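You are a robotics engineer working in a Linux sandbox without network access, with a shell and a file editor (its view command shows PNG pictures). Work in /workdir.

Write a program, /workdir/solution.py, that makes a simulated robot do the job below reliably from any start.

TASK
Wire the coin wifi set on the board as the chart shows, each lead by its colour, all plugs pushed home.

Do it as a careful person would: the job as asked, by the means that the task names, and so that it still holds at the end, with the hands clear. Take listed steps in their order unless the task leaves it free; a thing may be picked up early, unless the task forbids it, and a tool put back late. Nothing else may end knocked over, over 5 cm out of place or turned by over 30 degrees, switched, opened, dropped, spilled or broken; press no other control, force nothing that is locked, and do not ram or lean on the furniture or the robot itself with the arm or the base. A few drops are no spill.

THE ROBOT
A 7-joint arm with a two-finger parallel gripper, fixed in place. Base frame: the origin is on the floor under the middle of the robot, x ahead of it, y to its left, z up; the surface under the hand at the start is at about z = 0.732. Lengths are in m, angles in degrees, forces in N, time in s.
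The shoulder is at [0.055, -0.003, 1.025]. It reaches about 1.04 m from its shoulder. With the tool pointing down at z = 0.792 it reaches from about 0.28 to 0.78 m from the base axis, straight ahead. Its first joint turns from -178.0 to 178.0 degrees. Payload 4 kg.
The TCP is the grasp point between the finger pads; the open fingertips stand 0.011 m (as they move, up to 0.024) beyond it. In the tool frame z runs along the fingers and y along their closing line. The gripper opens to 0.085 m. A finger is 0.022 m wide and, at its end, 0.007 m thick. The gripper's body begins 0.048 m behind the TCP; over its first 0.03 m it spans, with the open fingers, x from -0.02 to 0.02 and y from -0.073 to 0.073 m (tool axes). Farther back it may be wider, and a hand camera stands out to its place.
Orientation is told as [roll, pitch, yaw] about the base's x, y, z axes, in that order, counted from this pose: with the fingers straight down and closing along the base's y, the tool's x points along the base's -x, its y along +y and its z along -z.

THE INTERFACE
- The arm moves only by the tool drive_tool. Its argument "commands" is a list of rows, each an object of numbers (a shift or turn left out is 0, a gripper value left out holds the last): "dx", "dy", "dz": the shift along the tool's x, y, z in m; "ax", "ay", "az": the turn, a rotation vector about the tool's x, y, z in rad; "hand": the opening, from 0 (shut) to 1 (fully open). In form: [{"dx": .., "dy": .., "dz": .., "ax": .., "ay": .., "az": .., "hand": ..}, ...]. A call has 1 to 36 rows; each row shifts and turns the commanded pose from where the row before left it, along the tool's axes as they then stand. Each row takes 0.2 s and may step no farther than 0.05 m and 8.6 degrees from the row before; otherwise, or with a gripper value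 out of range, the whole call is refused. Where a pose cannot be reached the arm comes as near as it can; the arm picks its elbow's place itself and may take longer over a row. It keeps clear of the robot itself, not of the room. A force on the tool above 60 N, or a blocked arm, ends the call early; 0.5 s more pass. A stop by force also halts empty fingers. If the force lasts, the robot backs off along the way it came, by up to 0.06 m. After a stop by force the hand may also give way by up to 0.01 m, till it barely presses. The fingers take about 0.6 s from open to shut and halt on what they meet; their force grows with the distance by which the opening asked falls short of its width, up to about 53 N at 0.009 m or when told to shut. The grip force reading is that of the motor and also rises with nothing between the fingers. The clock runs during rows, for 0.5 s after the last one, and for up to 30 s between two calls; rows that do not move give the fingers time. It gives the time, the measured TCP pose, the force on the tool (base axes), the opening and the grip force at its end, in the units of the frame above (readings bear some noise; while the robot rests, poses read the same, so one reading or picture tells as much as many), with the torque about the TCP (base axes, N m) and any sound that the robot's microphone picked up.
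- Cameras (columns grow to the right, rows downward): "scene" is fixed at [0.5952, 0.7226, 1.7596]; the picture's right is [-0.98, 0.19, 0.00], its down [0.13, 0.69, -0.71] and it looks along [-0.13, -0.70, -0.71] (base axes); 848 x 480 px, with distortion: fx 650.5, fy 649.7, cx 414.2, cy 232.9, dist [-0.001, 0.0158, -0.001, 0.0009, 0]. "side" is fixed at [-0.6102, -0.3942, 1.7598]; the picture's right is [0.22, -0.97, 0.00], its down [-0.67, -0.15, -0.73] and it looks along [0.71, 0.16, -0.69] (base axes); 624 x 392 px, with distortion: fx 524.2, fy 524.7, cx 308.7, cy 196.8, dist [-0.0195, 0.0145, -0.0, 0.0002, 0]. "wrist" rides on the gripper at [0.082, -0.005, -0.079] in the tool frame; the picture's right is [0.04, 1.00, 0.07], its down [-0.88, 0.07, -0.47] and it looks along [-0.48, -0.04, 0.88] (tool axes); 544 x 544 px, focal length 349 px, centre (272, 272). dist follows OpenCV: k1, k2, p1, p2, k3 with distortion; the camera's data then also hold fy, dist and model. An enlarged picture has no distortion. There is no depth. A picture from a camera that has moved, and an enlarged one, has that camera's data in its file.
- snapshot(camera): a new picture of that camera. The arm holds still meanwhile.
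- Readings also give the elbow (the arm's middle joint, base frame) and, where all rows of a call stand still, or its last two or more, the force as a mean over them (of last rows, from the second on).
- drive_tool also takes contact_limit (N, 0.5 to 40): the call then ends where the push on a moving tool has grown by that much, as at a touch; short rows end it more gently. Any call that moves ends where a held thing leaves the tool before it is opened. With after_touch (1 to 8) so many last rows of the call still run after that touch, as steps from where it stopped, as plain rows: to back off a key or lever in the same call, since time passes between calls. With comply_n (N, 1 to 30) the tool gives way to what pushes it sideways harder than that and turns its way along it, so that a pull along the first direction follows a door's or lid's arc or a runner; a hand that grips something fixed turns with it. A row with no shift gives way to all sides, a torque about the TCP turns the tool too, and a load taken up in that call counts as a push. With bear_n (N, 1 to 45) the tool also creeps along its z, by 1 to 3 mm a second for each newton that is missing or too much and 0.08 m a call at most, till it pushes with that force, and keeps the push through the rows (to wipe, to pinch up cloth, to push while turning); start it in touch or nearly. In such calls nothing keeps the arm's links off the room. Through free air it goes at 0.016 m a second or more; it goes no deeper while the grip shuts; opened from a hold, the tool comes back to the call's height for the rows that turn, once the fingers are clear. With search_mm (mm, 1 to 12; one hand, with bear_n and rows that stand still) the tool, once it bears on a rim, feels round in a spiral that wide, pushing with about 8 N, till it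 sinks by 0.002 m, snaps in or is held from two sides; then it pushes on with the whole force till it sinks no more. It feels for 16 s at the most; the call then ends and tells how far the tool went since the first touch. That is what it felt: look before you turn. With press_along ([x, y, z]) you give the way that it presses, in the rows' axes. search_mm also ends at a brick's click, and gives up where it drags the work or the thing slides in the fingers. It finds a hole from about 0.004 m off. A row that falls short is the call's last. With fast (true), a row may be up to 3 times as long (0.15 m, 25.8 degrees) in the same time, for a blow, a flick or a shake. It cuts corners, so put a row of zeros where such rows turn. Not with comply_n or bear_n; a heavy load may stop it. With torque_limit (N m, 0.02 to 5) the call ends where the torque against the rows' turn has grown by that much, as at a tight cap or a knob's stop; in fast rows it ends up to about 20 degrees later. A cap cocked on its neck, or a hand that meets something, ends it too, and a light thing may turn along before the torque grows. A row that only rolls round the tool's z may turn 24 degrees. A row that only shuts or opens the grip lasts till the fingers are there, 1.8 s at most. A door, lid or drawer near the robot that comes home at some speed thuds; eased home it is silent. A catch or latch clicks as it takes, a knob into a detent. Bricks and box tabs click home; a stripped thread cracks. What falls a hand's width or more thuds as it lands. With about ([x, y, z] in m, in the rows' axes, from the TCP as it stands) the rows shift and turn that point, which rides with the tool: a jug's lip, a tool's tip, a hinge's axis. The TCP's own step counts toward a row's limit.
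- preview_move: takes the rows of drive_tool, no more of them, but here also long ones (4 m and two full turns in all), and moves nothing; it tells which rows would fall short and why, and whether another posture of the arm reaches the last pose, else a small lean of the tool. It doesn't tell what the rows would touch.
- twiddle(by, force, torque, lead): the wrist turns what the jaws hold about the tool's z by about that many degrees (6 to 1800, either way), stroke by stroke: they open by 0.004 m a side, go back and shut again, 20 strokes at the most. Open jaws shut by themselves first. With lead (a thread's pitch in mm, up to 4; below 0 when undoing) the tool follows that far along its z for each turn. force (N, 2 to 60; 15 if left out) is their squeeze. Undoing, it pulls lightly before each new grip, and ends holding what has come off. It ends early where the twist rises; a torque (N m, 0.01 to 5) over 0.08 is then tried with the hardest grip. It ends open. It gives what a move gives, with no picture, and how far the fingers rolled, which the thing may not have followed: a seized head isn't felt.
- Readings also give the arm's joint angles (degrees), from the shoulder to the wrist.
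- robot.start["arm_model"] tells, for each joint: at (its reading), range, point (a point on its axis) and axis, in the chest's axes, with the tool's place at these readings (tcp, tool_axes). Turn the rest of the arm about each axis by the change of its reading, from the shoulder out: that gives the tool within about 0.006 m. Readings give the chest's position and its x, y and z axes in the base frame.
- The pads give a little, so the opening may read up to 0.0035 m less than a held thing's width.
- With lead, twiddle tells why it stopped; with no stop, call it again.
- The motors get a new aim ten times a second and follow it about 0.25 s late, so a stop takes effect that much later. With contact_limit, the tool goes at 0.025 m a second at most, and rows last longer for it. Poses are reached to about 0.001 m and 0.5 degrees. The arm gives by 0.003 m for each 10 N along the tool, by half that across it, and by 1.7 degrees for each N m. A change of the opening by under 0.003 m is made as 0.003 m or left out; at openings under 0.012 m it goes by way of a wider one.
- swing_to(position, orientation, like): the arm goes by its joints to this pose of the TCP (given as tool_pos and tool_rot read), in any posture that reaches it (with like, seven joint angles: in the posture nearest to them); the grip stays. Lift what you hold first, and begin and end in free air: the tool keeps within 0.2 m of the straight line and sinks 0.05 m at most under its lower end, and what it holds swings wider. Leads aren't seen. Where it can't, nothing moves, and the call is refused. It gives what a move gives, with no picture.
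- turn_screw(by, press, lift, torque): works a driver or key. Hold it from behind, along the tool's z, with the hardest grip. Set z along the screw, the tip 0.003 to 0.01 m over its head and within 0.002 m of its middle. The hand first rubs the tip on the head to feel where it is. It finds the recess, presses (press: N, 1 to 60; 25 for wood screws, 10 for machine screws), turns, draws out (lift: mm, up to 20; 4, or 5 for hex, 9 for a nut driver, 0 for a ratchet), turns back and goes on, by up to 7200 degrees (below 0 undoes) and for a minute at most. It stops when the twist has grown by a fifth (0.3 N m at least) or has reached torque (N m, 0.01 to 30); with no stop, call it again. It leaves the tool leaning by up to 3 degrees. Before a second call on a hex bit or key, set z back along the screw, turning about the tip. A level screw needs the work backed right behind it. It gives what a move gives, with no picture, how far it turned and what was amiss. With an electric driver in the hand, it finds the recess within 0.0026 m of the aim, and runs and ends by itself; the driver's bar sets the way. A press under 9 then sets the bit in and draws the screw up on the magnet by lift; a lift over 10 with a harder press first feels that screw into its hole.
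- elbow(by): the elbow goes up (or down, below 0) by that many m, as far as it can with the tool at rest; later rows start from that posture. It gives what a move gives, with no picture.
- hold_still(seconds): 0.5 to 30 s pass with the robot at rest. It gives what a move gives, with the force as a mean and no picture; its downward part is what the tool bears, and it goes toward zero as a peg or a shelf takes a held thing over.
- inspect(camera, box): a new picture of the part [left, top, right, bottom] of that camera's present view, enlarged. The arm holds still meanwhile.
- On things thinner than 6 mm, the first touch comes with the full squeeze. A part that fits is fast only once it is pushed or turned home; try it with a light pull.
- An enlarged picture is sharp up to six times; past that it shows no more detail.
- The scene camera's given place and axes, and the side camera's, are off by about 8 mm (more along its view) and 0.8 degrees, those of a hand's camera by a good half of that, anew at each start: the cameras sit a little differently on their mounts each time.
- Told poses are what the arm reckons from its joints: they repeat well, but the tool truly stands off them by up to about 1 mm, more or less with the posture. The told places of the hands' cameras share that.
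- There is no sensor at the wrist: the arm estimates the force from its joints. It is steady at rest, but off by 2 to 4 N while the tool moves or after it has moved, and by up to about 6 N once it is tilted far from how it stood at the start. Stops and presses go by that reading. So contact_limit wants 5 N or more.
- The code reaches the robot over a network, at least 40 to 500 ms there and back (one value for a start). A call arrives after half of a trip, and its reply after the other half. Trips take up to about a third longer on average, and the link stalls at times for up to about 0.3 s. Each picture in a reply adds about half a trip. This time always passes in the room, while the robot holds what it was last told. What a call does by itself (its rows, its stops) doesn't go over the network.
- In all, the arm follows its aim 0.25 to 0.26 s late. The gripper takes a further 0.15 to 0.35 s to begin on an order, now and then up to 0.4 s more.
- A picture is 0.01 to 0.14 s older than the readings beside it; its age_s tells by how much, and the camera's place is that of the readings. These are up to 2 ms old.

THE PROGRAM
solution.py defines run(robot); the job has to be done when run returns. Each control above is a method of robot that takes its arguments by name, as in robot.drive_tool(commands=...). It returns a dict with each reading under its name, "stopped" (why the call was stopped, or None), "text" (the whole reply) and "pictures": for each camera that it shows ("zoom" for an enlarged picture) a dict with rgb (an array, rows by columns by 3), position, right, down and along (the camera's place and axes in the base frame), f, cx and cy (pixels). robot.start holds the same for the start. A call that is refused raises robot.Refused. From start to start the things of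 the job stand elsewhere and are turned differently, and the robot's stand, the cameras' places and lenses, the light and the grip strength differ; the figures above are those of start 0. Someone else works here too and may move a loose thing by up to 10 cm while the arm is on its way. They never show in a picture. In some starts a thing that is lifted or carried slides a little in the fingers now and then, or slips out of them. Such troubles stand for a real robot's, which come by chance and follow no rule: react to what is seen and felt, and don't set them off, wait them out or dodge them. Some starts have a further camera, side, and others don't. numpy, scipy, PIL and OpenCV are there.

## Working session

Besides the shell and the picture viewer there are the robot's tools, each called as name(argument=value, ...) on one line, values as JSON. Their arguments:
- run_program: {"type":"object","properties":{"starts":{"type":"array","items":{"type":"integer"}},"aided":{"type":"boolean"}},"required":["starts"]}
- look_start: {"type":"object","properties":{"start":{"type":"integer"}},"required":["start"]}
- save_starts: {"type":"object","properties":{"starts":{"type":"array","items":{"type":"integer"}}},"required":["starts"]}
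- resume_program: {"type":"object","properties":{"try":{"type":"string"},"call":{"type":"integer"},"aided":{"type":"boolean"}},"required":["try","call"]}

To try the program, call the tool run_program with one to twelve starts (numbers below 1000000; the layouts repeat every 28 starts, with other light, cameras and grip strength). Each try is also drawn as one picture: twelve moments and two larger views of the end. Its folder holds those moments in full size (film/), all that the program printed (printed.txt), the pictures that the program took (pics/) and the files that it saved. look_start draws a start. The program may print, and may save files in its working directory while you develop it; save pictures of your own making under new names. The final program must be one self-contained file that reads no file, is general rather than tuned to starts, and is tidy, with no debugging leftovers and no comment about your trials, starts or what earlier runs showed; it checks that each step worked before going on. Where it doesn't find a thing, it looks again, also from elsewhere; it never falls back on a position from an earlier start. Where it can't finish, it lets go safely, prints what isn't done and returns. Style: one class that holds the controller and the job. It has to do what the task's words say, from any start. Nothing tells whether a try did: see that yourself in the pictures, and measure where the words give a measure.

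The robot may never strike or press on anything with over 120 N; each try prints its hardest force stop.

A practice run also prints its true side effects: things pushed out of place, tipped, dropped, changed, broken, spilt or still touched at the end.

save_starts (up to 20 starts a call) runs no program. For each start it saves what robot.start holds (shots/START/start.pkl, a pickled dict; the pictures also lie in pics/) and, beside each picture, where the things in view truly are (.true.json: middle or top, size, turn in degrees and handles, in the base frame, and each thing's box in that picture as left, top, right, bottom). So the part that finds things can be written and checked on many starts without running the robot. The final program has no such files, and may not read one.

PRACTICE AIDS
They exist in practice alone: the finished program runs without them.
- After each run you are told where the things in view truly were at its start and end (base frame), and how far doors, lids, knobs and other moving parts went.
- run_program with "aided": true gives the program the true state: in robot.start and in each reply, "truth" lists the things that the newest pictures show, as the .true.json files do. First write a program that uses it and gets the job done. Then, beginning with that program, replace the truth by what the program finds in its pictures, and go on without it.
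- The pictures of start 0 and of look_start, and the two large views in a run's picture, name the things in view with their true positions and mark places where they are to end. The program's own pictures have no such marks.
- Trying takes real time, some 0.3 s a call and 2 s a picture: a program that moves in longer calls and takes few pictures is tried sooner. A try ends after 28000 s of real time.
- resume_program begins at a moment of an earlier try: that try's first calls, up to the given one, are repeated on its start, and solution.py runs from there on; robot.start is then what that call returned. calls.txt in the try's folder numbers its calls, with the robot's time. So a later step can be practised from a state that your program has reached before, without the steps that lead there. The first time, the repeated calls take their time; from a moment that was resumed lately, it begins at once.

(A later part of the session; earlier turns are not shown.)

```bash
cd /workdir && cat parts/p3_board.py parts/p4_leads.py
```

```text
    # ------------------------------------------------------------------ the board

    def outline_contrast(self, views, pose):
        """How well the edges of the six device tops show for the board at (x, y, heading, scale)."""
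        along = np.linspace(-0.45, 0.45, 7)[:, None]
        points = np.array([[[x, 0, h] + (along * np.cross(out, Z) + out / 2) * [w, d, 0] * pose[3] + side * 4 * out
                            for x, w, d, h in DEVICES.values() for out in (X, -X, Y, -Y)] for side in (-1, 1)])
        points = [pose[0], pose[1], TABLE_HEIGHT] + points * MM @ turn(Z, pose[2]).T
        total = 0.0
        for view in views:
            colours, inside = self.sample(view.rgb, self.project(view, points))
            step = np.diff(np.log(colours + 15.0), axis=0)[0] * inside.all(0)[..., None]
            total += np.minimum(np.linalg.norm(step.mean(1), axis=-1), 0.9).sum()
        return total

    def spot_board(self, views):
        """The board's rough pose, from the blue controller and the row of boxes beside it."""
        grid = np.stack(np.meshgrid(np.arange(-0.4, 1, 0.004), np.arange(-1, 1, 0.004), TABLE_HEIGHT + 0.04), -1)[:, :, 0]
        poses = []
        for view in views:
            colours = self.sample(view.rgb, self.project(view, grid))[0].astype(float)
            blueness = (colours[..., 2] - colours[..., 0]) / (colours.sum(-1) + 20)
            for level in (0.15, 0.24):
                mask = cv2.morphologyEx((blueness > level).astype(np.uint8), cv2.MORPH_CLOSE, np.ones((5, 5)))
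                count, labels = cv2.connectedComponents(cv2.morphologyEx(mask, cv2.MORPH_OPEN, np.ones((5, 5))))
                for blob in (grid[labels == k] for k in range(1, count)):
                    x, y, _ = blob.mean(0)
                    new = all(np.hypot(x - pose[0], y - pose[1]) > 0.004 for pose in poses)
                    if new and 300 < len(blob) < 2500 and 0.4 < np.hypot(x, y) < 0.9:
                        poses += [np.array([x, y, np.degrees(np.arctan2(y, x)) + a, 1]) for a in range(-130, -49, 2)]
        poses.sort(key=lambda pose: -self.outline_contrast(views, pose))
        spread = np.vstack([np.zeros(4), np.diag([0.012, 0.012, 1.7, -0.02])])
        fits = [minimize(lambda q: -self.outline_contrast(views, q), pose, method="Nelder-Mead",
                         options=dict(initial_simplex=pose + spread, maxfev=150)) for pose in poses[:4]]
        if not fits:
            return False
        x, y, yaw, self.scale = min(fits, key=lambda fit: fit.fun).x
        self.origin, self.axes = np.array([x, y, TABLE_HEIGHT]), turn(Z, yaw)
        return True

    def place(self, x, y, z):
        return self.origin + self.axes @ [x, y, z]

    def fit_mount(self, views):
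        """Finds how the wrist camera truly sits, so that rays to the same feature meet, and corrects the views."""
        sift = cv2.SIFT_create(700, enable_precise_upscale=True)
        features = [sift.detectAndCompute(cv2.cvtColor(view.rgb, cv2.COLOR_RGB2GRAY), None) for view in views]
        index, sights = [], []
        for i, j in itertools.combinations(range(len(views)), 2):
            if 0.03 < np.linalg.norm(views[i].eye - views[j].eye) < 0.33 and min(len(features[k][0]) for k in (i, j)) > 2:
                for best, second in cv2.BFMatcher().knnMatch(features[i][1], features[j][1], k=2):
                    if best.distance < 0.7 * second.distance:
                        index.append((i, j))
                        sights.append([self.rays(views[k], features[k][0][n].pt) @ views[k].axes
                                       for k, n in ((i, best.queryIdx), (j, best.trainIdx))])
        index, sights = np.array(index), np.array(sights)
        axes, eyes = np.array([view.axes for view in views]), np.array([view.eye for view in views])

        def meet(mount):
            rays = ((axes @ spin(mount[:3]))[index] @ sights[..., None])[..., 0]
            starts = (eyes + axes @ mount[3:])[index]
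            normal, base = np.cross(rays[:, 0], rays[:, 1]), starts[:, 1] - starts[:, 0]
            depth = (np.cross(base, rays[:, 1]) * normal).sum(1) / (normal ** 2).sum(1)
            return (base * unit(normal)).sum(1) / MM, starts[:, 0, 2] + depth * rays[:, 0, 2]

        gap, height = meet(self.mount)
        keep = (abs(gap) < 15) & (abs(height - TABLE_HEIGHT - 0.05) < 0.1)
        index, sights = index[keep], sights[keep]
        for softness in (1.5, 0.25):
            self.mount = least_squares(lambda m: meet(m)[0], self.mount, loss="cauchy", f_scale=softness, x_scale=MM).x
        for view in views:
            view.eye, view.axes = view.eye + view.axes @ self.mount[3:], view.axes @ spin(self.mount[:3])

    def plan_view(self, view, middle, half, pitch):
        """The picture redrawn as seen from above on the level of a point, in the board's axes."""
        x, y = (np.arange(-round(h / pitch), round(h / pitch) + 1) * pitch for h in half)
        points = middle + x[None, :, None] * self.axes[:, 0] + y[:, None, None] * self.axes[:, 1]
        return np.sqrt(self.sample(view.rgb, self.project(view, points))[0].astype(np.float32))

    @staticmethod
    def box_contrast(image, half_x, half_y, cap):
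        """For every pixel, how sharply a box of this size round it stands out on all four sides."""
        total = 0
        for axis, reach, length in ((1, half_x, half_y), (0, half_y, half_x)):
            size = 2 * int(0.75 * length) + 1
            slope = cv2.blur(np.gradient(image, axis=axis), (1, size) if axis else (size, 1))
            edge = np.log1p(np.linalg.norm(slope, axis=-1) / cap)
            total = total + np.roll(edge, round(reach), axis) + np.roll(edge, -round(reach), axis)
        return total

    def top_level(self, name, views):
        """The height at which the pictures of a device's top agree."""
        x, w, d, h = np.array(DEVICES[name]) * MM

        def agreement(level):
            middle = np.r_[self.place(x, 0, 0)[:2], level]
            tops = [self.plan_view(view, middle, (w / 2 - 0.008, d / 2 - 0.008), 0.6 * MM).sum(-1) for view in views]
            return np.corrcoef([(top - cv2.GaussianBlur(top, (0, 0), 8)).ravel() for top in tops]).sum()

        level = TABLE_HEIGHT + h
        for span, step in ((0.02, 0.002), (0.0018, 0.0002)):
            level = max(level + np.arange(-span, span + step / 2, step), key=agreement)
        return level

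    def bezel_map(self, middle, views, reach, pitch):
        """How clearly a socket's frame shows at each place round this point."""
        image = np.mean([self.plan_view(view, middle, (0.013 + reach, 0.012 + reach), pitch) for view in views], 0)
        half = np.array(BEZEL) * MM * self.scale / pitch / 2
        score = self.box_contrast(cv2.GaussianBlur(image, (0, 0), 1.5), *half, 0.03)
        (row, column), n = np.array(score.shape) // 2, round(reach / pitch)
        return score[row - n:row + n + 1, column - n:column + n + 1]

    def fit_bezel(self, middle, views, reach):
        score = self.bezel_map(middle, views, reach, 0.2 * MM)
        _, peak, _, where = cv2.minMaxLoc(score)
        return middle + self.axes[:, :2] @ (np.array(where) - len(score) // 2) * 0.2 * MM, peak

    def fit_board(self, close):
        """Places the board and every socket from the enlarged pictures of each device."""
        tops = {name: self.top_level(name, views) for name, views in close.items()}
        owners = [socket.split()[0] for socket in SOCKETS]
        middles = np.array([[DEVICES[name][0], 0, 0] for name in owners]) * MM
        offsets = np.array([[x, y, 0] for x, y, _ in SOCKETS.values()]) * MM

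        def layout(change):
            """The sockets for a board that is shifted along x and y, turned and sized."""
            local = middles + change[..., None, 3:] * offsets
            local = local + change[..., None, 2:3] * np.cross(Z, local) + change[..., None, :3] * [1, 1, 0]
            return self.origin * [1, 1, 0] + local @ self.axes.T + np.outer([tops[name] for name in owners], Z)

        self.scale, steps = 0.975, np.arange(-0.015, 0.0151, 0.00125)
        rough = layout(np.array([0, 0, 0, self.scale]))
        maps = [self.bezel_map(point, close[name], 0.024, 0.6 * MM) for point, name in zip(rough, owners)]
        shifts, peaks = np.array(list(itertools.product(steps, steps, 2 * steps))), []
        for size in np.arange(0.93, 1.04, 0.02):
            changes = np.c_[shifts, np.full(len(shifts), size)]
            pixels = (layout(changes) - rough) @ self.axes[:, :2] / (0.6 * MM) + 40
            score = sum(self.sample(image, pixels[:, k])[0] for k, image in enumerate(maps))
            peaks.append((score.max(), changes[score.argmax()].tolist()))
        best = np.array(max(peaks)[1])
        self.scale = best[3]
        found = np.array([self.fit_bezel(point, close[name], 2 * MM)[0] for point, name in zip(layout(best), owners)])
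        best = least_squares(lambda q: (layout(q) - found).ravel() / MM, best, loss="soft_l1", f_scale=0.3).x
        agree = np.linalg.norm(found - layout(best), axis=1) < MM
        self.sockets = dict(zip(SOCKETS, np.where(agree[:, None], found, layout(best))))
        table = np.median([tops[name] - DEVICES[name][3] * MM * best[3] for name in DEVICES])
        self.origin, self.axes, self.scale = np.r_[self.place(*best[:3])[:2], table], self.axes @ spin(best[2] * Z), best[3]
        return agree.sum() >= 10

    def find_board(self):
        """Finds the board, calibrates the wrist camera on it and measures the sockets."""
        views = [self.view(picture) for picture in self.robot.start["pictures"].values()]
        self.drive([dict(hand=0.3)])
        for bearing in (None, -25, 15, -65):
            if bearing is None and self.spot_board(views):
                target = self.origin
            else:
                target = turn(Z, bearing or 0) @ [0.65, 0, TABLE_HEIGHT]
            self.look(target, target * [0.8, 0.8, 1] + 0.58 * Z)
            views.append(self.picture())
            if not self.spot_board(views):
                continue
            self.mount, wide, close = np.zeros(6), [], {name: [] for name in DEVICES}
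            for k, pair in enumerate(zip(list(DEVICES)[::2], list(DEVICES)[1::2])):
                x = np.mean([DEVICES[name][0] for name in pair]) * MM
                for side, back in ((-1, 0.03), (0, 0.14), (1, 0.03)):
                    self.look(self.place(x, 0, 0.045), self.place(x + 0.11 * side, -back, 0.33), 30 * side * (-1) ** k)
                    wide.append(self.picture())
                    for name in pair:
                        close[name].append(self.picture(self.place(DEVICES[name][0] * MM, 0, 0.045), 0.17))
            self.fit_mount(wide + sum(close.values(), []))
            if self.spot_board(wide) and self.fit_board(close):
                return True
            views = wide[1::3]
        return False

    # ------------------------------------------------------------------ finding leads

    @staticmethod
    def hand_boxes(width):
        """Boxes in the tool's frame that hold the fingers, the gripper, its cameras and the wrist."""
        half = width / MM / 2
        boxes = [((-x, x), sorted((side * half, side * (half + y))), z) for side in (1, -1) for x, y, z in
                 ((11, 6.5, (13.5, 23.5)), (11, 13, (-12, 13.5)), (19, 24, (-30, -12)), (19, 42, (-48, -30)))]
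        boxes += [((-20, 20), (-70, 70), (-78, -48)), ((-40, 40), (-60, 60), (-100, -78)),
                  ((-44, 44), (-44, 44), (-310, -100)), ((68, 112), (-23, 13), (-115, -75)),
                  ((-60, -33), (-20, 20), (-135, -85)), ((40, 80), (-46, 46), (-175, -125))]
        return np.array(boxes) * MM

    def board_boxes(self):
        """Boxes in the board's frame: the six devices, then the plate."""
        boxes = [((x - w * self.scale / 2, x + w * self.scale / 2), (-d * self.scale / 2, d * self.scale / 2),
                  (0, h * self.scale)) for x, w, d, h in DEVICES.values()]
        return np.array(boxes + [((-365, 395), (-72, 72), (0, 14))]) * MM

    def outline(self, view, boxes, origin, axes):
        mask = np.zeros(view.rgb.shape[:2], np.uint8)
        for box in boxes:
            corners = origin + np.array(list(itertools.product(*box))) @ axes.T
            if ((corners - view.eye) @ view.axes[:, 2]).min() > 0.01:
                cv2.fillConvexPoly(mask, cv2.convexHull(self.project(view, corners).astype(np.int32)), 1)
        return mask > 0

    def local(self, points):
        return (points - self.origin) @ self.axes

    def paint(self, view):
        """Gives the view a layer for each lead: 200 on the lead, 100 off it, 0 where it could not be told."""
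        rgb = cv2.GaussianBlur(view.rgb.astype(np.float32), (0, 0), 0.7)
        hue, saturation, value = cv2.split(cv2.cvtColor(rgb, cv2.COLOR_RGB2HSV))
        per_mm = MM * view.f / (view.eye[2] - self.origin[2])
        coarse = cv2.resize(view.rgb, None, fx=0.4 / per_mm, fy=0.4 / per_mm, interpolation=cv2.INTER_AREA)
        ground = cv2.resize(cv2.medianBlur(coarse, 19), rgb.shape[1::-1]).astype(np.float32)
        hand = self.outline(view, self.hand_boxes(view.width)[:9] + [-MM, MM], view.p, view.R)
        boxes = self.board_boxes() + [-1.5 * MM, 1.5 * MM]
        frames = [self.local(mouth)[:, None] + np.outer([13, 11.5, 0], [-MM, MM]) for mouth in self.sockets.values()]
        devices, controller, pale, plate = (self.outline(view, part, self.origin, self.axes) for part in (
            boxes[:6], boxes[2:3], frames + [boxes[0], boxes[4], boxes[5]], boxes[6:] + [-3 * MM, 3 * MM]))
        plate &= ~devices & ~hand
        timber = np.percentile(rgb[plate], 70, axis=0) if plate.any() else np.zeros(3)
        glare = (value > 248) & (hue > 25) & (hue < 70) & (saturation > 0.12)
        masks, clear = {}, {}

        def window(size):
            return np.ones((int(size * per_mm) | 1,) * 2, np.uint8)

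        for colour, (low, high, mix) in HUES.items():
            seen = ~(hand | (pale if colour == "white" else controller if colour == "blue" else False))
            level, base = rgb @ np.float32(mix), ground @ np.float32(mix)
            if colour == "white":
                fits = (saturation < 0.27) & (rgb[..., 0] > 1.1 * np.minimum(ground[..., 0], 215))
                unprinted, plain = (cv2.morphologyEx(level, cv2.MORPH_OPEN, kernel) for kernel in (
                    cv2.getStructuringElement(cv2.MORPH_ELLIPSE, window(2.6).shape), window(19)))
                level, base = np.where(devices, unprinted, level), np.where(devices, np.maximum(plain, base), base)
            else:
                fits = ((hue - low) % 360 < high - low) & (saturation * value > 30) & ~glare
                fits &= saturation > (0.17 if colour in ("purple", "green") else 0.3)
                base = cv2.dilate(base, window(40)) if high < 90 else base
            lift = level - np.maximum(base, np.where(plate, timber @ mix, -20))
            peak = cv2.dilate(lift * (fits & seen), window(9))
            masks[colour], clear[colour] = fits & seen & (peak > 40) & (lift > 0.42 * peak), seen
        gaps = [cv2.distanceTransform((~masks[colour]).astype(np.uint8), cv2.DIST_L2, 3) for colour in ("orange", "yellow")]
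        glare &= (np.minimum(*gaps) < 7 * per_mm) & (np.abs(rgb - ground).max(-1) > 35)
        masks["orange"] |= glare & (gaps[0] < gaps[1])
        masks["yellow"] |= glare & (gaps[0] >= gaps[1])
        view.layers = {colour: (100 * masks[colour] + 100 * clear[colour]).astype(np.uint8) for colour in HUES}
        return view

    def join(self, tiles):
        """One painted view from several enlarged parts of the same sight."""
        view = Record(**vars(tiles[0]))
        size = int(1.6 * self.frame_size)
        view.f, view.centre, view.tiles = 1.6 * self.focal, np.full(2, size / 2), tiles
        warps = [np.c_[np.eye(2) * view.f / tile.f, view.centre - tile.centre * view.f / tile.f] for tile in tiles]
        view.layers = {colour: np.max([cv2.warpAffine(tile.layers.pop(colour), warp, (size, size))
                                       for tile, warp in zip(tiles, warps)], 0) for colour in HUES}
        return view

    def shows(self, view, colour, points):
        """Whether the points have the lead's colour in a view, and whether they can be seen there."""
        values = self.sample(view.layers[colour], self.project(view, points))[0] * np.float32(0.01)
        return np.maximum(values - 1, 0), np.minimum(values, 1)

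    def floor(self, points):
        """The height of the table, plate or device under these points."""
        flat, boxes = self.local(points)[..., None, :2], self.board_boxes()
        over = ((flat > boxes[:, :2, 0]) & (flat < boxes[:, :2, 1])).all(-1)
        return self.origin[2] + (over * boxes[:, 2, 1]).max(-1)

    def trace(self, views, colour):
        """Points in space that have the lead's colour in all views that show them."""
        found = [np.zeros((0, 3))]
        for view in views:
            stride = max(1, int(1.8 * MM * view.f / (view.eye[2] - self.origin[2])))
            pixels = np.argwhere(view.layers[colour][::stride, ::stride] > 150)[:, ::-1] * stride
            rays = self.rays(view, pixels)[:, None]
            levels = self.origin[2] + np.arange(1.5, 150, 2.0)[:, None] * MM
            points = (view.eye + rays * (levels - view.eye[2]) / rays[..., 2:]).reshape(-1, 3)
            x, y, z = self.local(points).T
            points = points[(x > -0.41) & (x < 0.5) & (y > -0.42) & (y < 0.12) & ((z < 0.03) | ((y > -0.17) & (y < 0.09)))]
            if len(points):
                hits, sights = np.sum([self.shows(other, colour, points) for other in views], 0)
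                found.append(points[(hits > 1.5) & (hits > 0.8 * sights)])
        points = np.unique(np.round(np.vstack(found) / (1.5 * MM)), axis=0) * 1.5 * MM
        return points[points[:, 2] > self.floor(points)]

    def thin(self, points):
        """Fewer points of a lead, without the false ones that stand over its lying parts."""
        height = points[:, 2] - self.floor(points)
        lying = cKDTree(points[height < 0.003, :2]).query(points[:, :2])[0] < 0.002
        return np.unique(np.round(points[~lying | (height < 0.005) | (height > 0.035)] / 0.003), axis=0) * 0.003

    def plug_score(self, views, colour, kind, middles, axes):
        """How much the lead's colour looks like a plug's body with a cable behind it and nothing round it."""
        width, thickness, _, _, _, tip = PLUGS[kind]
        inner, outer = 0.17 * (width + thickness), width / 2 + 3.2
        front = 14.5 + (tip if colour == "white" else 0)
        marks = np.array([(t, s, 0.09 if s else 0.02) for t in (-9, -4.5, 0, 4.5, 9) for s in (-inner, 0, inner)]
                         + [(t, 0, 0.1) for t in (-14, -18, -22, -26)]
                         + [(t, s, -0.06) for t in (-8, 0, 8) for s in (-outer, outer)]
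                         + [(t, s, -0.06) for t in (-15, -21) for s in (-5, 5)]
                         + [(t, s, -0.07) for t in (front, front + 4) for s in (-inner, 0, inner)])
        total = weight = 0
        for view in views:
            across = unit(np.cross(axes, middles - view.eye))
            points = middles[..., None, :] + MM * (marks[:, :1] * axes[..., None, :] + marks[:, 1:2] * across[..., None, :])
            hits, sights = self.shows(view, colour, points)
            shown = sights.mean(-1) > 0.7
            total, weight = total + shown * (hits @ marks[:, 2]), weight + shown
        return total / np.maximum(weight, 2.2) / 1.4

    def spot_plugs(self, views, colour, kinds, points):
        """The loose plugs of a lead, the most plug-like first."""
        points = points[points[:, 2] < self.floor(points) + 0.06]
        if len(points) == 0:
            return []
        bulk = cKDTree(points).query_ball_point(points, 5 * MM, return_length=True)
        directions = np.array([turn(Z, yaw) @ turn(Y, dip) @ X for dip in range(-40, 81, 20) for yaw in range(0, 360, 12)])
        random, plugs = np.random.default_rng(0), []
        while bulk.max() > 45 and len(plugs) < 14:
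            seed = points[bulk.argmax()]
            bulk[np.linalg.norm(points - seed, axis=1) < 0.016] = 0
            for kind in kinds:
                axes = np.repeat(directions, 5, 0)
                middles = seed + axes * np.resize([-8, -4, 0, 4, 8], len(axes))[:, None] * MM
                for spread in (1.0, 0.7, 0.45, 0.3, 0.0):
                    aloft = np.clip(middles[:, 2] - self.floor(middles) - 0.006, 0, 0.04)
                    score = self.plug_score(views, colour, kind, middles, axes) - 0.05 * abs(axes[:, 2]) - 2 * aloft
                    best = np.repeat(np.argsort(-score)[:12], 25)
                    middles = middles[best] + random.normal(0, 2.2 * MM * spread, (len(best), 3))
                    axes = unit(axes[best] + random.normal(0, 0.13 * spread, (len(best), 3)))
                plugs.append(Record(colour=colour, kind=kind, middle=middles.mean(0), axis=unit(axes.mean(0)), score=score.max()))
        plugs.sort(key=lambda plug: -plug.score)
        return [plug for i, plug in enumerate(plugs)
                if plug.score > 0.45 and all(np.linalg.norm(plug.middle - other.middle) > 0.02 for other in plugs[:i])]

    @staticmethod
    def plug_parts(kind):
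        """Corner points of body, boot, cable and tip in a plug's frame: x to the tip, y along its width."""
        width, thickness, radius, tip_width, tip_thickness, tip = np.array(PLUGS[kind]) * MM
        angles = np.radians(np.arange(9, 360, 18))
        circle = np.c_[np.cos(angles), np.sin(angles)]

        def ring(x, w, t, r):
            return np.c_[np.full(len(circle), x), np.sign(circle) * [w / 2 - r, t / 2 - r] + r * circle]

        ease = 0.3 * MM if width == thickness else radius
        body = [ring(end * (BODY / 2 - ease * (1 - s)), width - 2 * ease * (1 - c), thickness - 2 * ease * (1 - c),
                     radius - ease * (1 - c)) for end in (1, -1) for s, c in ((0, 1), (0.707, 0.707), (1, 0))]
        rounds = [ring(-BODY / 2 - x, d, d, d / 2) for x, d in ((0, 7.2 * MM), (BOOT, 5.3 * MM), (BOOT - MM, CABLE), (2 * BOOT, CABLE))]
        nose = [ring(BODY / 2 + x, tip_width, tip_thickness, tip_width / 2 if width == thickness else 0) for x in (0, tip)]
        return [np.vstack(part) for part in (body, rounds[:2], rounds[2:], nose)]

    def silhouette(self, view, plug):
        """Points along the outline of a plug's coloured parts in a view, with their outward directions."""
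        parts = [plug.middle + self.scale * part @ plug.axes.T for part in self.shapes[plug.kind]]
        pixels = [self.project(view, part).astype(np.float32) for part in parts]
        hulls = [cv2.convexHull(part, returnPoints=False)[:, 0] for part in pixels]
        tip_hides = plug.colour == "white" or plug.axes[:, 0] @ (plug.middle - view.eye) < 0
        points, normals = [], []
        for k, others in ((0, [1, 2, 3] if tip_hides else [1, 2]), (1, [0, 2])):
            loop = parts[k][np.r_[hulls[k], hulls[k][0]]]
            edges = np.diff(loop, axis=0)
            outward = np.cross(edges, unit(loop[1:] - view.eye))
            lengths = np.r_[0, np.cumsum(np.linalg.norm(outward, axis=1))]
            where = np.interp(np.arange(0, lengths[-1] - 1e-5, 0.8 * MM), lengths, np.arange(len(lengths)))
            index = where.astype(int)
            spots = loop[index] + (where - index)[:, None] * edges[index]
            shown, flat = np.ones(len(spots), bool), self.project(view, spots)[:, None]
            for corners in (pixels[j][hulls[j]] for j in others):
                sides, spokes = np.roll(corners, -1, 0) - corners, flat - corners
                shown &= (sides[:, 0] * spokes[..., 1] - sides[:, 1] * spokes[..., 0]).min(1) < 0
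            points.append(spots[shown])
            normals.append(unit(outward[index[shown]]))
        return np.vstack(points), np.vstack(normals)

    def tint(self, view, colour):
        """An image that is high on the lead's colour, in light and in shade."""
        rgb = cv2.GaussianBlur(view.rgb.astype(np.float32), (0, 0), 1.2)
        rgb[self.outline(view, self.hand_boxes(view.width)[:9], view.p, view.R)] = np.nan
        if colour == "white":
            return np.log(rgb[..., 2] + 25) / 3
        return rgb @ np.float32(HUES[colour][2]) / (rgb.max(-1) + 40)

    def snap_outline(self, views, tints, plug, reaches, slack):
        """Moves a plug's model onto the edges in the pictures; slack tells how far each of its six values may go."""
        plug, moved = Record(**vars(plug)), np.zeros(6)
        for reach in reaches:
            offsets, effects, gaps, strengths = np.arange(-reach - 0.3, reach + 0.31, 0.1), [], [], []
            for view, tint in zip(views, tints):
                points, normals = self.silhouette(view, plug)
                profile, inside = self.sample(tint, self.project(view, points[:, None] + MM * offsets[:, None] * normals[:, None]))
                shown = (inside & ~np.isnan(profile))[:, abs(offsets) < 0.55].all(1)
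                points, normals = points[shown], normals[shown]
                fall = np.nan_to_num((profile[:, :-6] - profile[:, 6:]) * inside[:, 6:])[shown]
                best = (fall * (1 - 0.4 * (offsets[3:-3] / reach) ** 2)).argmax(1)
                arm, normals = (points - plug.middle) @ plug.axes / MM, normals @ plug.axes
                effects.append(np.c_[normals, np.cross(arm, normals)])
                gaps.append(offsets[3 + best])
                strengths.append(np.clip(fall[np.arange(len(best)), best] / 0.2, 0, 1))
            effect, gap, strength = np.vstack(effects), np.concatenate(gaps), np.concatenate(strengths)
            step = np.zeros(6)
            for _ in range(5):
                weight = strength / (1 + ((gap - effect @ step) / (0.2 * reach)) ** 2)
                step = np.linalg.solve(effect.T * weight @ effect + np.diag(slack ** -2), effect.T @ (weight * gap) - moved / slack ** 2)
            moved += step
            plug.middle, plug.axes = plug.middle + plug.axes @ step[:3] * MM, plug.axes @ spin(step[3:])
        plug.axis, plug.fit = plug.axes[:, 0], np.sum(strength / (1 + ((gap - effect @ step) / 0.25) ** 2)) / max(len(gap), 12)
        return plug

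    def fit_plug(self, views, guess, kinds):
        """The plug's exact pose and kind, from enlarged pictures."""
        tints, across = [self.tint(view, guess.colour) for view in views], unit(np.cross(Z, guess.axis))
        level, fits = np.stack([guess.axis, across, np.cross(guess.axis, across)], 1), []
        for kind in kinds:
            for roll in (0,) if kind in ROUND else (0, 30, 60, 90, -60, -30):
                plug = Record(colour=guess.colour, kind=kind, middle=guess.middle, axes=level @ turn(X, roll))
                fits.append(self.snap_outline(views, tints, plug, (4, 3, 2, 1.2, 0.8, 0.8), np.array([9, 9, 9, 0.3, 0.5, 0.5])))
        return max(fits, key=lambda plug: plug.fit + 0.03 * abs(plug.axes[2, 2]))

    def laid_flat(self, plug):
        """A roughly placed plug as it most likely lies: on its broad side, and level if it is near to that."""
        plug, rest = Record(**vars(plug)), self.floor(plug.middle) + PLUGS[plug.kind][1] * MM * self.scale / 2
        if abs(plug.axis[2]) < 0.3 and plug.middle[2] < rest + 0.003:
            plug.axis = unit(plug.axis * [1, 1, 0])
        plug.middle = np.r_[plug.middle[:2], max(plug.middle[2], rest + 0.015 * abs(plug.axis[2]))]
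        across = unit(np.cross(Z, plug.axis))
        plug.axes = np.stack([plug.axis, across, np.cross(plug.axis, across)], 1)
        return plug

    def survey(self, low, high, y=-0.14):
        """Pictures of a stretch of the table from several sides, and the points of every lead in it."""
        stops = np.linspace(low - 0.15, high + 0.15, 3 + 2 * int((high - low) / 0.3))
        if abs(self.local(self.p)[0] - stops[-1]) < abs(self.local(self.p)[0] - stops[0]):
            stops = stops[::-1]
        views = []
        for k, stop in enumerate(stops):
            x = np.clip(stop, min(low + 0.12, (low + high) / 2), max(high - 0.12, (low + high) / 2))
            target = self.place(x, y, 0)
            eye = self.place(np.clip(stop, x - 0.15, x + 0.15), y + (0.15 if k % 2 else -0.03), 0.42)
            self.look(target, eye, 0.7 * (heading(self.axes[:, 1]) - heading(target - self.shoulder)))
            views.append(self.join([self.paint(self.picture(self.place(x + side, y, 0), 0.38)) for side in (-0.12, 0.12)]))
        return views, {colour: self.trace(views, colour) for colour in CHART}

    def measure(self, guess):
        """Looks closely at a plug from three sides: its exact pose, and the leads round it."""
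        across = unit(np.cross(Z, guess.axis))
        along = np.cross(across, Z) * np.sign(np.cross(across, Z) @ (self.place(0, -0.2, 0) - guess.middle))
        across *= np.sign(across @ (self.p - guess.middle))
        views = []
        for side in (0.11 * across - 0.02 * along, 0.09 * along, -0.11 * across - 0.02 * along):
            self.look(guess.middle, guess.middle + side + 0.3 * Z)
            views.append(self.paint(self.picture(guess.middle, 0.11)))
        kinds = sorted({SOCKETS[socket][2] for socket in CHART[guess.colour] if socket not in self.seated})
        return self.fit_plug(views, guess, kinds), views
```

```bash
cd /workdir && cat parts/p5_plan.py parts/p6_job.py
```

```text
    # ------------------------------------------------------------------ planning

    def relief(self, points, ends=(-0.415, 0.45)):
        """The height of everything rigid under these points; the ground behind and beside the board counts as taken."""
        x, y, _ = self.local(points).T
        beside = np.maximum(np.clip(3 * (y - 0.085), 0, 0.3), 0.11 * ((x < ends[0]) | (x > ends[1])))
        height = np.maximum(self.floor(points), self.origin[2] + beside)
        for socket in self.seated:
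            near = np.linalg.norm(points[:, :2] - self.sockets[socket][:2], axis=1) < 0.013
            height[near] = self.sockets[socket][2] + BODY + BOOT + 0.005
        return height

    def hand_points(self, opening):
        """Points on the surface of the fingers, and of the rest of the hand."""
        groups = [], []
        for box in self.hand_boxes(opening):
            finger = box[2, 1] > 0
            lines = [np.linspace(low, high, 2 + int((high - low) / (0.008 if finger else 0.02))) for low, high in box]
            grid = np.array(list(itertools.product(*lines)))
            groups[not finger].append(grid[(grid[..., None] == box).any((1, 2))])
        return [np.vstack(group) for group in groups]

    def clutter(self, p, R, opening, points, back=Z):
        """What it costs that the hand meets these points of leads on the last of its way to a pose."""
        boxes = np.vstack([self.hand_boxes(opening), [[(-0.011, 0.011), (-opening / 2, opening / 2), (-0.03, 0.0235)]]])
        inside = np.zeros((len(points), len(boxes)), bool)
        for rise in (0, 0.01, 0.025):
            local = ((points - p - rise * back) @ R)[:, None]
            inside |= ((local > boxes[..., 0]) & (local < boxes[..., 1])).all(-1)
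        fingers = boxes[:, 2, 1] > 0
        return 3 * min(1, inside[:, fingers].any(1).sum() / 25) + min(1, inside[:, ~fingers].any(1).sum() / 200)

    def strain(self, p, R, roll, rest):
        """What a pose costs for nearness to the arm's limits and to rigid things; infinite if it is barred."""
        (joints, _), reach = self.postures(p, R)
        points = p + rest @ R.T
        room = (points[:, 2] - self.relief(points)).min()
        if not 0.255 < reach < 0.728 or joints[5] > 118 or room < 0.004:
            return np.inf
        excess = np.array([(0.32 - reach) / 0.05, (reach - 0.69) / 0.04, (joints[5] - 100) / 18, (0.016 - room) / 0.015,
                           (abs(roll) - 120) / 90])
        return (np.maximum(excess, 0) ** 2).sum()

    def rolls(self, p, R):
        roll = self.roll(p, R)[1]
        return [value for value in (roll, roll - 360 * np.sign(roll)) if abs(value) < 200]

    def above(self, p):
        return np.r_[p[:2], self.origin[2] + CLEAR]

    def holds(self, plug):
        """The ways to take a plug by the rear of its body, with the tool at a slant to it."""
        width, thickness = np.array(PLUGS[plug.kind][:2]) * MM * self.scale
        axis, level = plug.axis, unit(np.cross(Z, plug.axis))
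        lines = [turn(axis, angle) @ level for angle in range(-60, 91, 30)] + [plug.axes[:, 1], plug.axes[:, 2]]
        for k, line in enumerate(lines):
            if abs(line[2]) > 0.6 or any(abs(line @ other) > 0.997 for other in lines[:k]):
                continue
            skew = 0.0 if plug.kind in ROUND else np.arccos(min(1, abs(line @ plug.axes[:, 1])))
            edgewise = skew > np.arctan2(thickness, width)
            gap, depth, skew = (thickness, width, np.pi / 2 - skew) if edgewise else (width, thickness, skew)
            for side, slant, way in itertools.product((1, -1), np.radians(np.arange(30, 81, 5)), (1, -1)):
                up = side * np.cross(axis, line)
                z, ahead = axis * np.cos(slant) - up * np.sin(slant), axis * np.sin(slant) + up * np.cos(slant)
                if z[2] < -0.45:
                    heel = plug.middle + axis * (BODY * self.scale / 2 - 0.003 - 0.022 * np.sin(slant)) - up * (depth / 2 - MM)
                    R = np.stack([np.cross(way * line, z), way * line, z], 1)
                    yield Record(p=heel + 0.011 * ahead - 0.0235 * z, R=R, up=up, gap=gap, edgewise=edgewise,
                                 slant=np.degrees(slant), span=gap * np.cos(skew) + depth * np.sin(skew),
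                                 cost=((np.degrees(slant) - 45) / 35) ** 2 + (2.2 * skew) ** 2 + 0.5 * (R[:, 0] @ axis > 0))

    def seat(self, plug, hold, socket, swerve):
        """The tool's pose with the held plug home, the tool leaning back toward the robot and swerved about the socket."""
        up = -turn(Z, swerve) @ self.axes[:, 1]
        change = np.stack([-Z, up, np.cross(-Z, up)], 1) @ np.stack([plug.axis, hold.up, np.cross(plug.axis, hold.up)])
        return self.sockets[socket] + BODY * self.scale / 2 * Z + change @ (hold.p - plug.middle), change @ hold.R

    def anchor(self, colour):
        """The mouth of the socket that already holds one end of the lead."""
        return next((self.sockets[socket] for socket in CHART[colour] if socket in self.seated), None)

    def neighbours(self, plug, leads):
        """The points of leads round a plug, without those that the plug itself gives."""
        kept = []
        for colour, points in leads.items():
            own, offsets = colour == plug.colour, points - plug.middle
            spine = np.linspace(-0.036 if own else -0.018, 0.024, 16)[:, None] * plug.axis
            apart = np.linalg.norm((offsets[:, None] - spine) * [1, 1, 0.3], axis=-1).min(1)
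            reach = np.where(points[:, 2] > self.origin[2] + 0.02, 0.2, 0.05)
            kept.append(points[(apart > (0.014 if own else PLUGS[plug.kind][0] * MM / 2 + MM)) & (np.linalg.norm(offsets, axis=1) < reach)])
        return np.vstack(kept)

    def options(self, plug, socket, leads):
        """All pairs of a hold and a seat that seem free and within reach, the best first."""
        near, anchor, mouth = self.neighbours(plug, leads), self.anchor(plug.colour), self.sockets[socket]
        others = np.vstack([points for colour, points in leads.items() if colour != plug.colour])
        others = others[(others[:, 2] > self.origin[2] + 0.02) & (np.linalg.norm(others - mouth, axis=1) < 0.16)]
        rest, fingers, found = self.hand_points(0.025)[1], self.hand_points(0.0)[0], []
        for hold in self.holds(plug):
            starts = [(self.strain(hold.p, hold.R, roll, rest), roll) for roll in self.rolls(hold.p, hold.R)]
            if not np.isfinite(starts[0][0]):
                continue
            openings = []
            for margin, cost in ((0.009, 0.0), (0.005, 0.3)):
                spread = (hold.span + margin) / 2 * Y
                tips = hold.p + np.vstack([fingers[fingers[:, 1] >= 0] + spread, fingers[fingers[:, 1] <= 0] - spread]) @ hold.R.T
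                room = (tips[:, 2] - self.relief(tips, (-1, 1))).min()
                if room > -2.5 * MM:
                    cost += self.clutter(hold.p, hold.R, hold.span + margin, near) + max(0, -MM - room) / MM
                    openings.append((cost, hold.span + margin, room))
            if not openings:
                continue
            hold.clutter, hold.opening, hold.room = min(openings)
            for swerve in range(-50, 51, 25) if plug.kind in ROUND else (-90, 90) if hold.edgewise else (0,):
                p, R = self.seat(plug, hold, socket, swerve)
                into_loop = 0 if anchor is None else max(0, unit(R[:2, 2]) @ unit((mouth - anchor)[:2]) - 0.2)
                shared = hold.cost + hold.clutter + (swerve / 110) ** 2 + (4 * into_loop) ** 2
                shared += 0.3 * self.clutter(p, R, hold.gap, others, -R[:, 2])
                for (start, roll0), roll1 in itertools.product(starts, self.rolls(p, R)):
                    cost = shared + start + self.strain(p, R, roll1, rest) + ((roll1 - roll0) / 260) ** 2
                    if cost < 8:
                        found.append(Record(plug=plug, socket=socket, hold=hold, p=p, R=R, rolls=(roll0, roll1), swerve=swerve, cost=cost))
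        return sorted(found, key=lambda option: option.cost)

    def effort(self, plug, socket, leads):
        return min([8] + [option.cost for option in self.options(plug, socket, leads)])

    def tow(self, plug, socket, other):
        """A way point that leaves the lead's other plug well out on the table, and what that way costs."""
        start, goal = self.local(plug.middle)[:2], self.local(self.sockets[socket])
        tail = self.local(other.middle - 0.02 * other.axis)[:2]
        reach = LENGTHS[plug.colour] - 0.045 - goal[2]
        vias = np.array([(start + goal[:2]) / 2] + [(x, y) for x in np.clip(goal[0] + np.arange(-0.2, 0.21, 0.04), -0.3, 0.34)
                                                    for y in (-0.14, -0.19, -0.24)])
        ends = np.tile(tail, (len(vias), 1))
        for a, b in ((start, vias), (vias, goal[:2])):
            for t in np.linspace(0, 1, 30):
                pull = a + t * (b - a) - ends
                ends += unit(pull) * np.maximum(np.linalg.norm(pull, axis=1, keepdims=True) - reach, 0)
        length = np.linalg.norm(vias - start, axis=1) + np.linalg.norm(vias - goal[:2], axis=1)
        slack = 1 - np.linalg.norm(ends - goal[:2], axis=1) / reach
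        cost = length + np.linalg.norm(ends - tail, axis=1) + (np.maximum(ends[:, 1] + 0.14, 0) / 0.05) ** 2 + 2 * slack ** 2
        return cost.min(), self.place(*vias[cost.argmin()], 0.07) if cost.argmin() else None

    def backed(self, p, R, back):
        """The pose from which the hand slides in along its fingers, a little more upright."""
        return p - back * R[:, 2], spin(-4 * back * self.roll(p, R)[0]) @ R

    def carry_route(self, option, via, leads):
        """Poses that lead the held plug from where it lies to just over its socket, as low as is safe."""
        hold, plug = option.hold, option.plug
        tip = (plug.middle + (BODY / 2 + PLUGS[plug.kind][5] * MM) * self.scale * plug.axis - hold.p) @ hold.R
        hover = option.p + (PLUGS[plug.kind][5] * MM + 0.012) * Z
        aside = abs(np.sin(np.radians(option.swerve)))
        entry = [self.backed(hover, option.R, back) for back in np.linspace(0.04 + 0.04 * aside, 0, 5)]
        corners = [hold.p + 0.04 * Z] + ([] if via is None else [via]) + [entry[0][0] - 0.05 * self.axes[:, 1], entry[0][0]]
        poses = [(corners[0], hold.R)] + self.route(corners, hold.R, option.rolls[0], entry[0][1], option.rolls[1], 0.018, 6)

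        def cells(points):
            return tuple(np.clip(self.local(points)[:, :2] / 0.01 + 60, 0, 119).astype(int).T)

        canopy = np.zeros((120, 120))
        for colour, points in leads.items():
            if colour != plug.colour and self.anchor(colour) is not None:
                np.maximum.at(canopy, cells(points), np.minimum(points[:, 2] - 0.012, self.origin[2] + 0.12))
        canopy = cv2.dilate(canopy, np.ones((3, 3)))
        points = np.vstack(self.hand_points(hold.gap) + [tip + 0.006 * np.vstack([np.eye(3), -np.eye(3)])])
        lifts = np.array([max(0, (np.maximum(self.relief(q), canopy[cells(q)]) - q[:, 2]).max() + 0.008)
                          for q in (p + points @ R.T for p, R in poses)])
        apart = abs(np.subtract.outer(np.arange(len(poses)), np.arange(len(poses))))
        lifts = (lifts - 0.012 * np.maximum(apart - 1, 0)).max(1)
        return [(p + lift * Z, R) for (p, R), lift in zip(poses, lifts)] + entry[1:]

    def can_follow(self, p, R, roll, onward):
        """Whether the arm can come down to this pose from where it is, and go on through the others."""
        return self.reachable(self.route([self.p, self.above(p)], self.R, self.present_roll(), R, roll) + [(p, R)] * 4 + onward)

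    def choose(self, options, via, leads):
        """The best option whose whole way the arm can follow."""
        for _ in range(min(10, len(options))):
            option = min(options, key=lambda option: option.cost)
            option.route = self.carry_route(option, via, leads)
            if self.can_follow(option.hold.p, option.hold.R, option.rolls[0], option.route + [(option.p - 0.004 * Z, option.R)]):
                return option
            options = [other for other in options if other is not option]
            for other in options:
                other.cost += 0.6 * (np.abs(np.subtract(other.rolls, option.rolls)).max() < 35)
        return None

    def free_place(self, colour, socket, leads):
        """Where a loose plug of this lead would lie well to be taken to the socket."""
        anchor, places = self.anchor(colour), []
        for angle in (-75, -55, -35, 0, 35, 55, 75):
            axis = -turn(Z, angle) @ self.axes[:, 1]
            if anchor is None:
                middle = self.place(0.7 * self.local(self.sockets[socket])[0], -0.13, 0) + 0.09 * axis
            else:
                x, y, z = self.local(anchor)
                middle = self.place(x, y, 0) + axis * min(LENGTHS[colour] - 0.03 - z, (0.22 + y) / np.cos(np.radians(angle)))
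            plug = self.laid_flat(Record(colour=colour, kind=SOCKETS[socket][2], middle=middle, axis=axis))
            x, y, _ = self.local(middle)
            plug.cost = self.effort(plug, socket, {**leads, colour: np.zeros((0, 3))}) + 20 * max(0, y + 0.16) + 40 * max(0, abs(x) - 0.33)
            plug.cost += sum(np.linalg.norm(middle - spot) < 0.04 for spot in self.failed)
            places.append(plug)
        return min(places, key=lambda plug: plug.cost)

    def pinches(self, colour, plug, leads):
        """Ways to take a lead by its cable, the best first: near the loose plug if that is known, else far from the fixed end."""
        own, anchor, found = leads[colour], self.anchor(colour), []
        fingers, rest = self.hand_points(0.016)
        tree = cKDTree(own)
        for seed in own[np.unique(np.round(own / 0.012), axis=0, return_index=True)[1]]:
            middle = own[tree.query_ball_point(seed, 0.008)].mean(0)
            stretch = own[tree.query_ball_point(middle, 0.016), :2] - middle[:2]
            spread, directions = np.linalg.eigh(stretch.T @ stretch / len(stretch))
            if spread[0] > 0.003 ** 2 or spread[1] < 0.006 ** 2:
                continue
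            onward = plug.middle - middle if plug else middle - (own.mean(0) if anchor is None else anchor)
            axis = np.r_[directions[:, 1], 0] * np.copysign(1, directions[:, 1] @ onward[:2])
            cost = abs(np.linalg.norm(onward) - 0.035) / 0.025 if plug else (LENGTHS[colour] - np.linalg.norm(onward)) / 0.05
            near = self.neighbours(Record(colour=colour, kind="jack", middle=middle, axis=axis), leads)
            for way, lean in itertools.product((1, -1), (0, -20, 20)):
                line = way * np.cross(Z, axis)
                z = turn(line, lean) @ -Z
                p, R = middle - 0.014 * z, np.stack([np.cross(line, z), line, z], 1)
                tips = p + fingers @ R.T
                lift = max(0, (self.relief(tips) - tips[:, 2]).max())
                if lift < 0.0105:
                    roll = self.roll(p, R)[1]
                    total = cost + abs(lean) / 40 + self.strain(p + lift * Z, R, roll, rest) + self.clutter(p + lift * Z, R, 0.016, near)
                    total += (roll / 200) ** 2 + sum(np.linalg.norm(middle - spot) < 0.012 for spot in self.failed)
                    found.append(Record(cost=total, middle=middle, axis=axis, p=p + lift * Z, R=R, roll=roll, span=np.linalg.norm(onward)))
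        return sorted((pinch for pinch in found if np.isfinite(pinch.cost)), key=lambda pinch: pinch.cost)

    # ------------------------------------------------------------------ handling a plug

    def rise(self):
        if self.p[2] < self.origin[2] + CLEAR - 0.01:
            self.move(self.above(self.p), step=0.025)

    def pick(self, option):
        """Takes the plug; gives its middle and axes in the tool's frame."""
        hold, plug = option.hold, option.plug
        self.grip(hold.opening)
        if not self.travel(self.above(hold.p), hold.R, option.rolls[0]):
            raise Setback("the hand can't be turned to the plug")
        if not self.align(hold.p + 0.025 * Z, hold.R):
            raise Setback("the plug is out of reach")
        view = self.picture(plug.middle, 0.07)
        upright = abs(plug.axes[2])
        seen = self.snap_outline([view], [self.tint(view, plug.colour)], plug, (2.5, 1.5, 0.8, 0.8),
                                 np.r_[1.5 - 1.4 * upright, 0.003, 0.003, 0.003])
        self.debug("pre", view, seen, plug)
        if seen.fit < 0.3 or np.linalg.norm(seen.middle - plug.middle) > 0.004:
            raise Setback("the plug has moved")
        shift = hold.R[:, 1] * ((seen.middle - plug.middle) @ hold.R[:, 1])
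        p, middle = hold.p + shift, plug.middle + shift
        self.align(p + 0.006 * Z, hold.R)
        if hold.room < 0.003:
            self.move(self.p - 0.012 * Z, step=0.002, contact_limit=6)
            if self.p[2] > p[2] + 0.0035:
                raise Setback("something lies under the fingers")
            p = p * [1, 1, 0] + max(self.p[2] + 0.0006, p[2] - 0.001) * Z
        self.move(p, hold.R, step=0.003)
        middle = (middle - self.p) @ hold.R * [1, 0, 1]
        self.grip(0.0)
        axis, up = plug.axis @ hold.R, hold.up @ hold.R
        across = up if hold.edgewise else Y
        held = Record(colour=plug.colour, kind=plug.kind, middle=middle, axes=np.stack([axis, across, np.cross(axis, across)], 1))
        self.debug("grip", hold, held)
        if abs(self.width - hold.gap) > 0.0014:
            self.grip(hold.opening)
            raise Setback("the plug is not properly in the fingers")
        return held

    def in_hand(self, held):
        """The held plug as the wrist camera now sees it, in the tool's frame."""
        plug = Record(colour=held.colour, kind=held.kind, middle=self.p + self.R @ held.middle, axes=self.R @ held.axes)
        view = self.picture(plug.middle, 0.07)
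        view.width += 0.003
        closing = abs(held.axes[1])
        plug = self.snap_outline([view], [self.tint(view, plug.colour)], plug, (4, 3, 2, 1.2, 0.8, 0.8),
                                 np.r_[1, 1, 1, 0.002 + 0.05 * closing])
        self.debug("hand", view, plug, held)
        return Record(colour=held.colour, kind=held.kind, middle=(plug.middle - self.p) @ self.R, axes=self.R.T @ plug.axes, fit=plug.fit)

    def ease(self, rest):
        """Takes the push off the tool."""
        for _ in range(5):
            if self.force[2] < rest[2] + 4:
                break
            self.move(self.p + (self.force - rest)[2] / 2200 * Z, step=0.005)

    def press(self, tip, mouth, length, search):
        """Pushes the plug down, feeling round for the opening; tells how deep it went."""
        rest, start = self.force, self.p
        self.drive([{}, {}], bear_n=40, search_mm=search, press_along=(-self.R[2]).tolist())
        depth = mouth[2] - (self.p + self.R @ tip)[2]
        self.debug("search", depth, self.force - rest, self.p - start)
        self.ease(rest)
        return depth

    def insert(self, held, option):
        """Pushes the held plug home; tells whether it snapped in."""
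        length, mouth = PLUGS[held.kind][5] * MM * self.scale, self.sockets[option.socket]
        tip = held.middle + (BODY * self.scale / 2 + length) * held.axes[:, 0]
        R = spin(np.cross(option.R @ held.axes[:, 0], -Z)) @ option.R
        ahead, snaps = unit(R[:, 2] * [1, 1, 0]), self.sounds.count("snap")
        for offset in (-0.5 * MM, -3 * MM, 2.5 * MM):
            if not self.align(mouth + offset * ahead + 0.003 * Z - R @ tip, R):
                return False
            depth = self.press(tip, mouth, length, 4)
            if self.sounds.count("snap") == snaps and depth > 0.004:
                self.grip(option.hold.gap + 0.006)
                self.move(self.p + 0.005 * Z, settle=1)
                self.grip(0.0)
                tip = tip - 0.005 * self.R[2]
                self.press(tip, mouth, length, 1)
            if self.sounds.count("snap") > snaps:
                return True
            self.move(self.p + max(0.0, mouth[2] + 0.005 - (self.p + self.R @ tip)[2]) * Z, step=0.005)
        return False

    def withdraw(self, opening):
        """Lets go of a seated plug and slides the fingers out from under its cable."""
        self.grip(opening)
        self.follow([self.backed(self.p, self.R, back) for back in (0.03, 0.07, 0.11)], 0.012)
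        self.rise()

    def put_back(self, option):
        """Carries the plug back along its way and lays it down."""
        reached = np.argmin([np.linalg.norm(p - self.p) for p, _ in option.route])
        self.follow(option.route[reached::-1] + [(option.hold.p + 0.025 * Z, option.hold.R)], 0.02)
        self.move(self.p - 0.022 * Z, step=0.003, contact_limit=6)
        self.grip(option.hold.opening + 0.004)

    def draw_out(self, colour, plug, socket, leads):
        """Takes a lead by its cable and lays its loose end on a free part of the table."""
        goal, anchor = self.free_place(colour, socket, leads), self.anchor(colour)
        for pinch in self.pinches(colour, plug, leads)[:8]:
            end = goal.middle - goal.axis * (pinch.span if plug else 0.03)
            if not plug and anchor is not None:
                end -= goal.axis * max(0, np.linalg.norm((end - anchor)[:2]) - max(pinch.span, 0.09))
            yaw = (heading(goal.axis) - heading(pinch.axis) + 180) % 360 - 180
            drift = heading(pinch.p - self.shoulder) - heading(end - self.shoulder)
            roll = np.clip(pinch.roll + drift + np.clip(yaw, -100, 100), -140, 140)
            R = turn(Z, roll - drift - pinch.roll) @ pinch.R
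            level = self.origin[2] + (0.16 if self.local(pinch.p)[1] > -0.075 else max(0.08, self.local(pinch.p)[2] + 0.02))
            corners = [np.r_[pinch.p[:2], level], np.r_[end[:2], min(level, self.origin[2] + 0.11)]]
            way = [(corners[0], pinch.R)] + self.route(corners, pinch.R, pinch.roll, R, roll, 0.015, 6)
            way.append((np.r_[end[:2], self.origin[2] + 0.04], R))
            if not self.can_follow(pinch.p, pinch.R, pinch.roll, way):
                continue
            self.failed.append(pinch.middle)
            self.grip(0.016)
            if self.travel(self.above(pinch.p), pinch.R, pinch.roll) and self.align(pinch.p + 0.02 * Z, pinch.R):
                if not self.move(pinch.p - 0.003 * Z, step=0.003, contact_limit=6):
                    self.move(self.p + 0.5 * MM * Z)
                self.grip(0.0)
                self.debug("pinch", pinch, goal)
                self.drive(self.rows(way, 0.015), contact_limit=12)
                self.grip(0.022)
            return

    def loose_plugs(self, colour):
        """The plugs of a lead that are not in a socket, and the points of all leads round them."""
        free = [socket for socket in CHART[colour] if socket not in self.seated]
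        kinds = sorted({SOCKETS[socket][2] for socket in free})
        for extent in ([self.extents.pop(colour)] if colour in self.extents else []) + [(-0.33, 0.33)]:
            views, leads = self.survey(*extent)
            for other in CHART:
                if other not in self.extents and extent[1] - extent[0] > 0.6 and self.anchor(other) is None:
                    ends = self.spot_plugs(views, other, [SOCKETS[CHART[other][0]][2]], leads[other])[:2]
                    if len(ends) == 2:
                        self.extents[other] = sorted(self.local(plug.middle)[0] for plug in ends)
            plugs = [plug for plug in self.spot_plugs(views, colour, kinds, leads[colour])
                     if all(np.linalg.norm(plug.middle - self.sockets[socket] - 0.02 * Z) > 0.025 for socket in self.seated)]
            plugs = plugs[:len(free)]
            self.debug("survey", views, leads, plugs)
            if len(plugs) == len(free) and plugs[-1].score > 0.72:
                places = [self.local(plug.middle)[0] for plug in plugs]
                self.extents[colour] = min(places), max(places)
                break
        return plugs, {name: self.thin(points) for name, points in leads.items()}

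    def plan(self, colour, patience):
        """Finds a loose plug of the lead and a way to bring it to a socket; shifts the lead if there is none."""
        free = [socket for socket in CHART[colour] if socket not in self.seated]
        plugs, leads = self.loose_plugs(colour)
        pairs = []
        for plug in plugs:
            other = next((other for other in plugs if other is not plug), None)
            doubt = 4 * max(0, 0.88 - plug.score) + sum(np.linalg.norm(plug.middle - spot) < 0.01 for spot in self.failed)
            costs = {socket: 0.5 * free.index(socket) + self.tow(plug, socket, other)[0] + self.effort(self.laid_flat(plug), socket, leads)
                     if other else 0 for socket in free if SOCKETS[socket][2] == plug.kind}
            pairs.append(Record(cost=doubt + min(costs.values()), plug=plug, socket=min(costs, key=costs.get), other=other))
        awkward = []
        for pair in sorted(pairs, key=lambda pair: pair.cost):
            self.failed.append(pair.plug.middle)
            plug, views = self.measure(pair.plug)
            self.debug("measure", views, plug, pairs)
            if plug.fit < 0.35:
                continue
            socket = pair.socket if SOCKETS[pair.socket][2] == plug.kind else next(s for s in free if s != pair.socket)
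            for name, points in leads.items():
                close = self.thin(self.trace(views, name))
                leads[name] = np.vstack([points[np.linalg.norm(points - plug.middle, axis=1) > 0.04],
                                         close[np.linalg.norm(close - plug.middle, axis=1) <= 0.04]])
            options = self.options(plug, socket, leads)
            option = self.choose([option for option in options if option.cost < patience], pair.other and self.tow(plug, socket, pair.other)[1], leads)
            self.debug("plan", plug, socket, leads, options, option)
            if option:
                return option
            awkward.append((plug, socket))
        self.draw_out(colour, *(awkward[0] if awkward else (None, free[0])), leads)
        raise Setback("its plug did not lie so that it could be taken")

    def connect(self, colour, patience):
        """Brings one more plug of this lead home."""
        option = self.plan(colour, patience)
        held = self.pick(option)
        self.in_hand(held)
        arrived = self.follow(option.route, 0.02)
        if self.width < option.hold.gap - 0.004:
            self.grip(0.025)
            raise Setback("the plug slipped out of the fingers")
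        self.in_hand(held)
        if not (arrived and self.insert(held, option)):
            self.put_back(option)
            raise Setback("the plug did not go in")
        self.seated.add(option.socket)
        self.withdraw(option.hold.gap + 0.009)
        x, reach = self.local(self.sockets[option.socket])[0], LENGTHS[colour] / 2 - 0.05
        self.extents[colour] = (x + np.clip(np.mean(self.extents.get(colour, x)) - x, -reach, reach),) * 2
        self.debug("seated", option.socket)

    # ------------------------------------------------------------------ the job

    def check_sockets(self):
        """Looks at every plug that was pushed home."""
        for pair in zip(list(DEVICES)[::2], list(DEVICES)[1::2]):
            x, views = np.mean([DEVICES[name][0] for name in pair]) * MM, {name: [] for name in pair}
            for side, back in ((-0.15, 0.06), (0, 0.2), (0.15, 0.06)):
                self.look(self.place(x, -0.01, 0.055), self.place(x + side, -back, 0.33))
                for name in pair:
                    views[name].append(self.picture(self.place(DEVICES[name][0] * MM, -0.01, 0.06), 0.14))
            self.debug("check", views)

    def work(self):
        if not self.find_board():
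            print("Not done: the board was not found.")
            return
        for attempt in range(2):
            for colour, sockets in CHART.items():
                setbacks = 0
                while setbacks < 3 and not self.seated >= set(sockets):
                    try:
                        self.connect(colour, 3 + 1.5 * setbacks + attempt)
                    except Setback as reason:
                        print(f"The {colour} lead: {reason}.")
                        setbacks += 1
                        self.rise()
                        self.debug("setback", colour, reason)
        self.check_sockets()
        for colour, sockets in CHART.items():
            for socket in set(sockets) - self.seated:
                print(f"Not done: the {colour} lead is not in {socket}.")


def run(robot):
    Wiring(robot).work()
```

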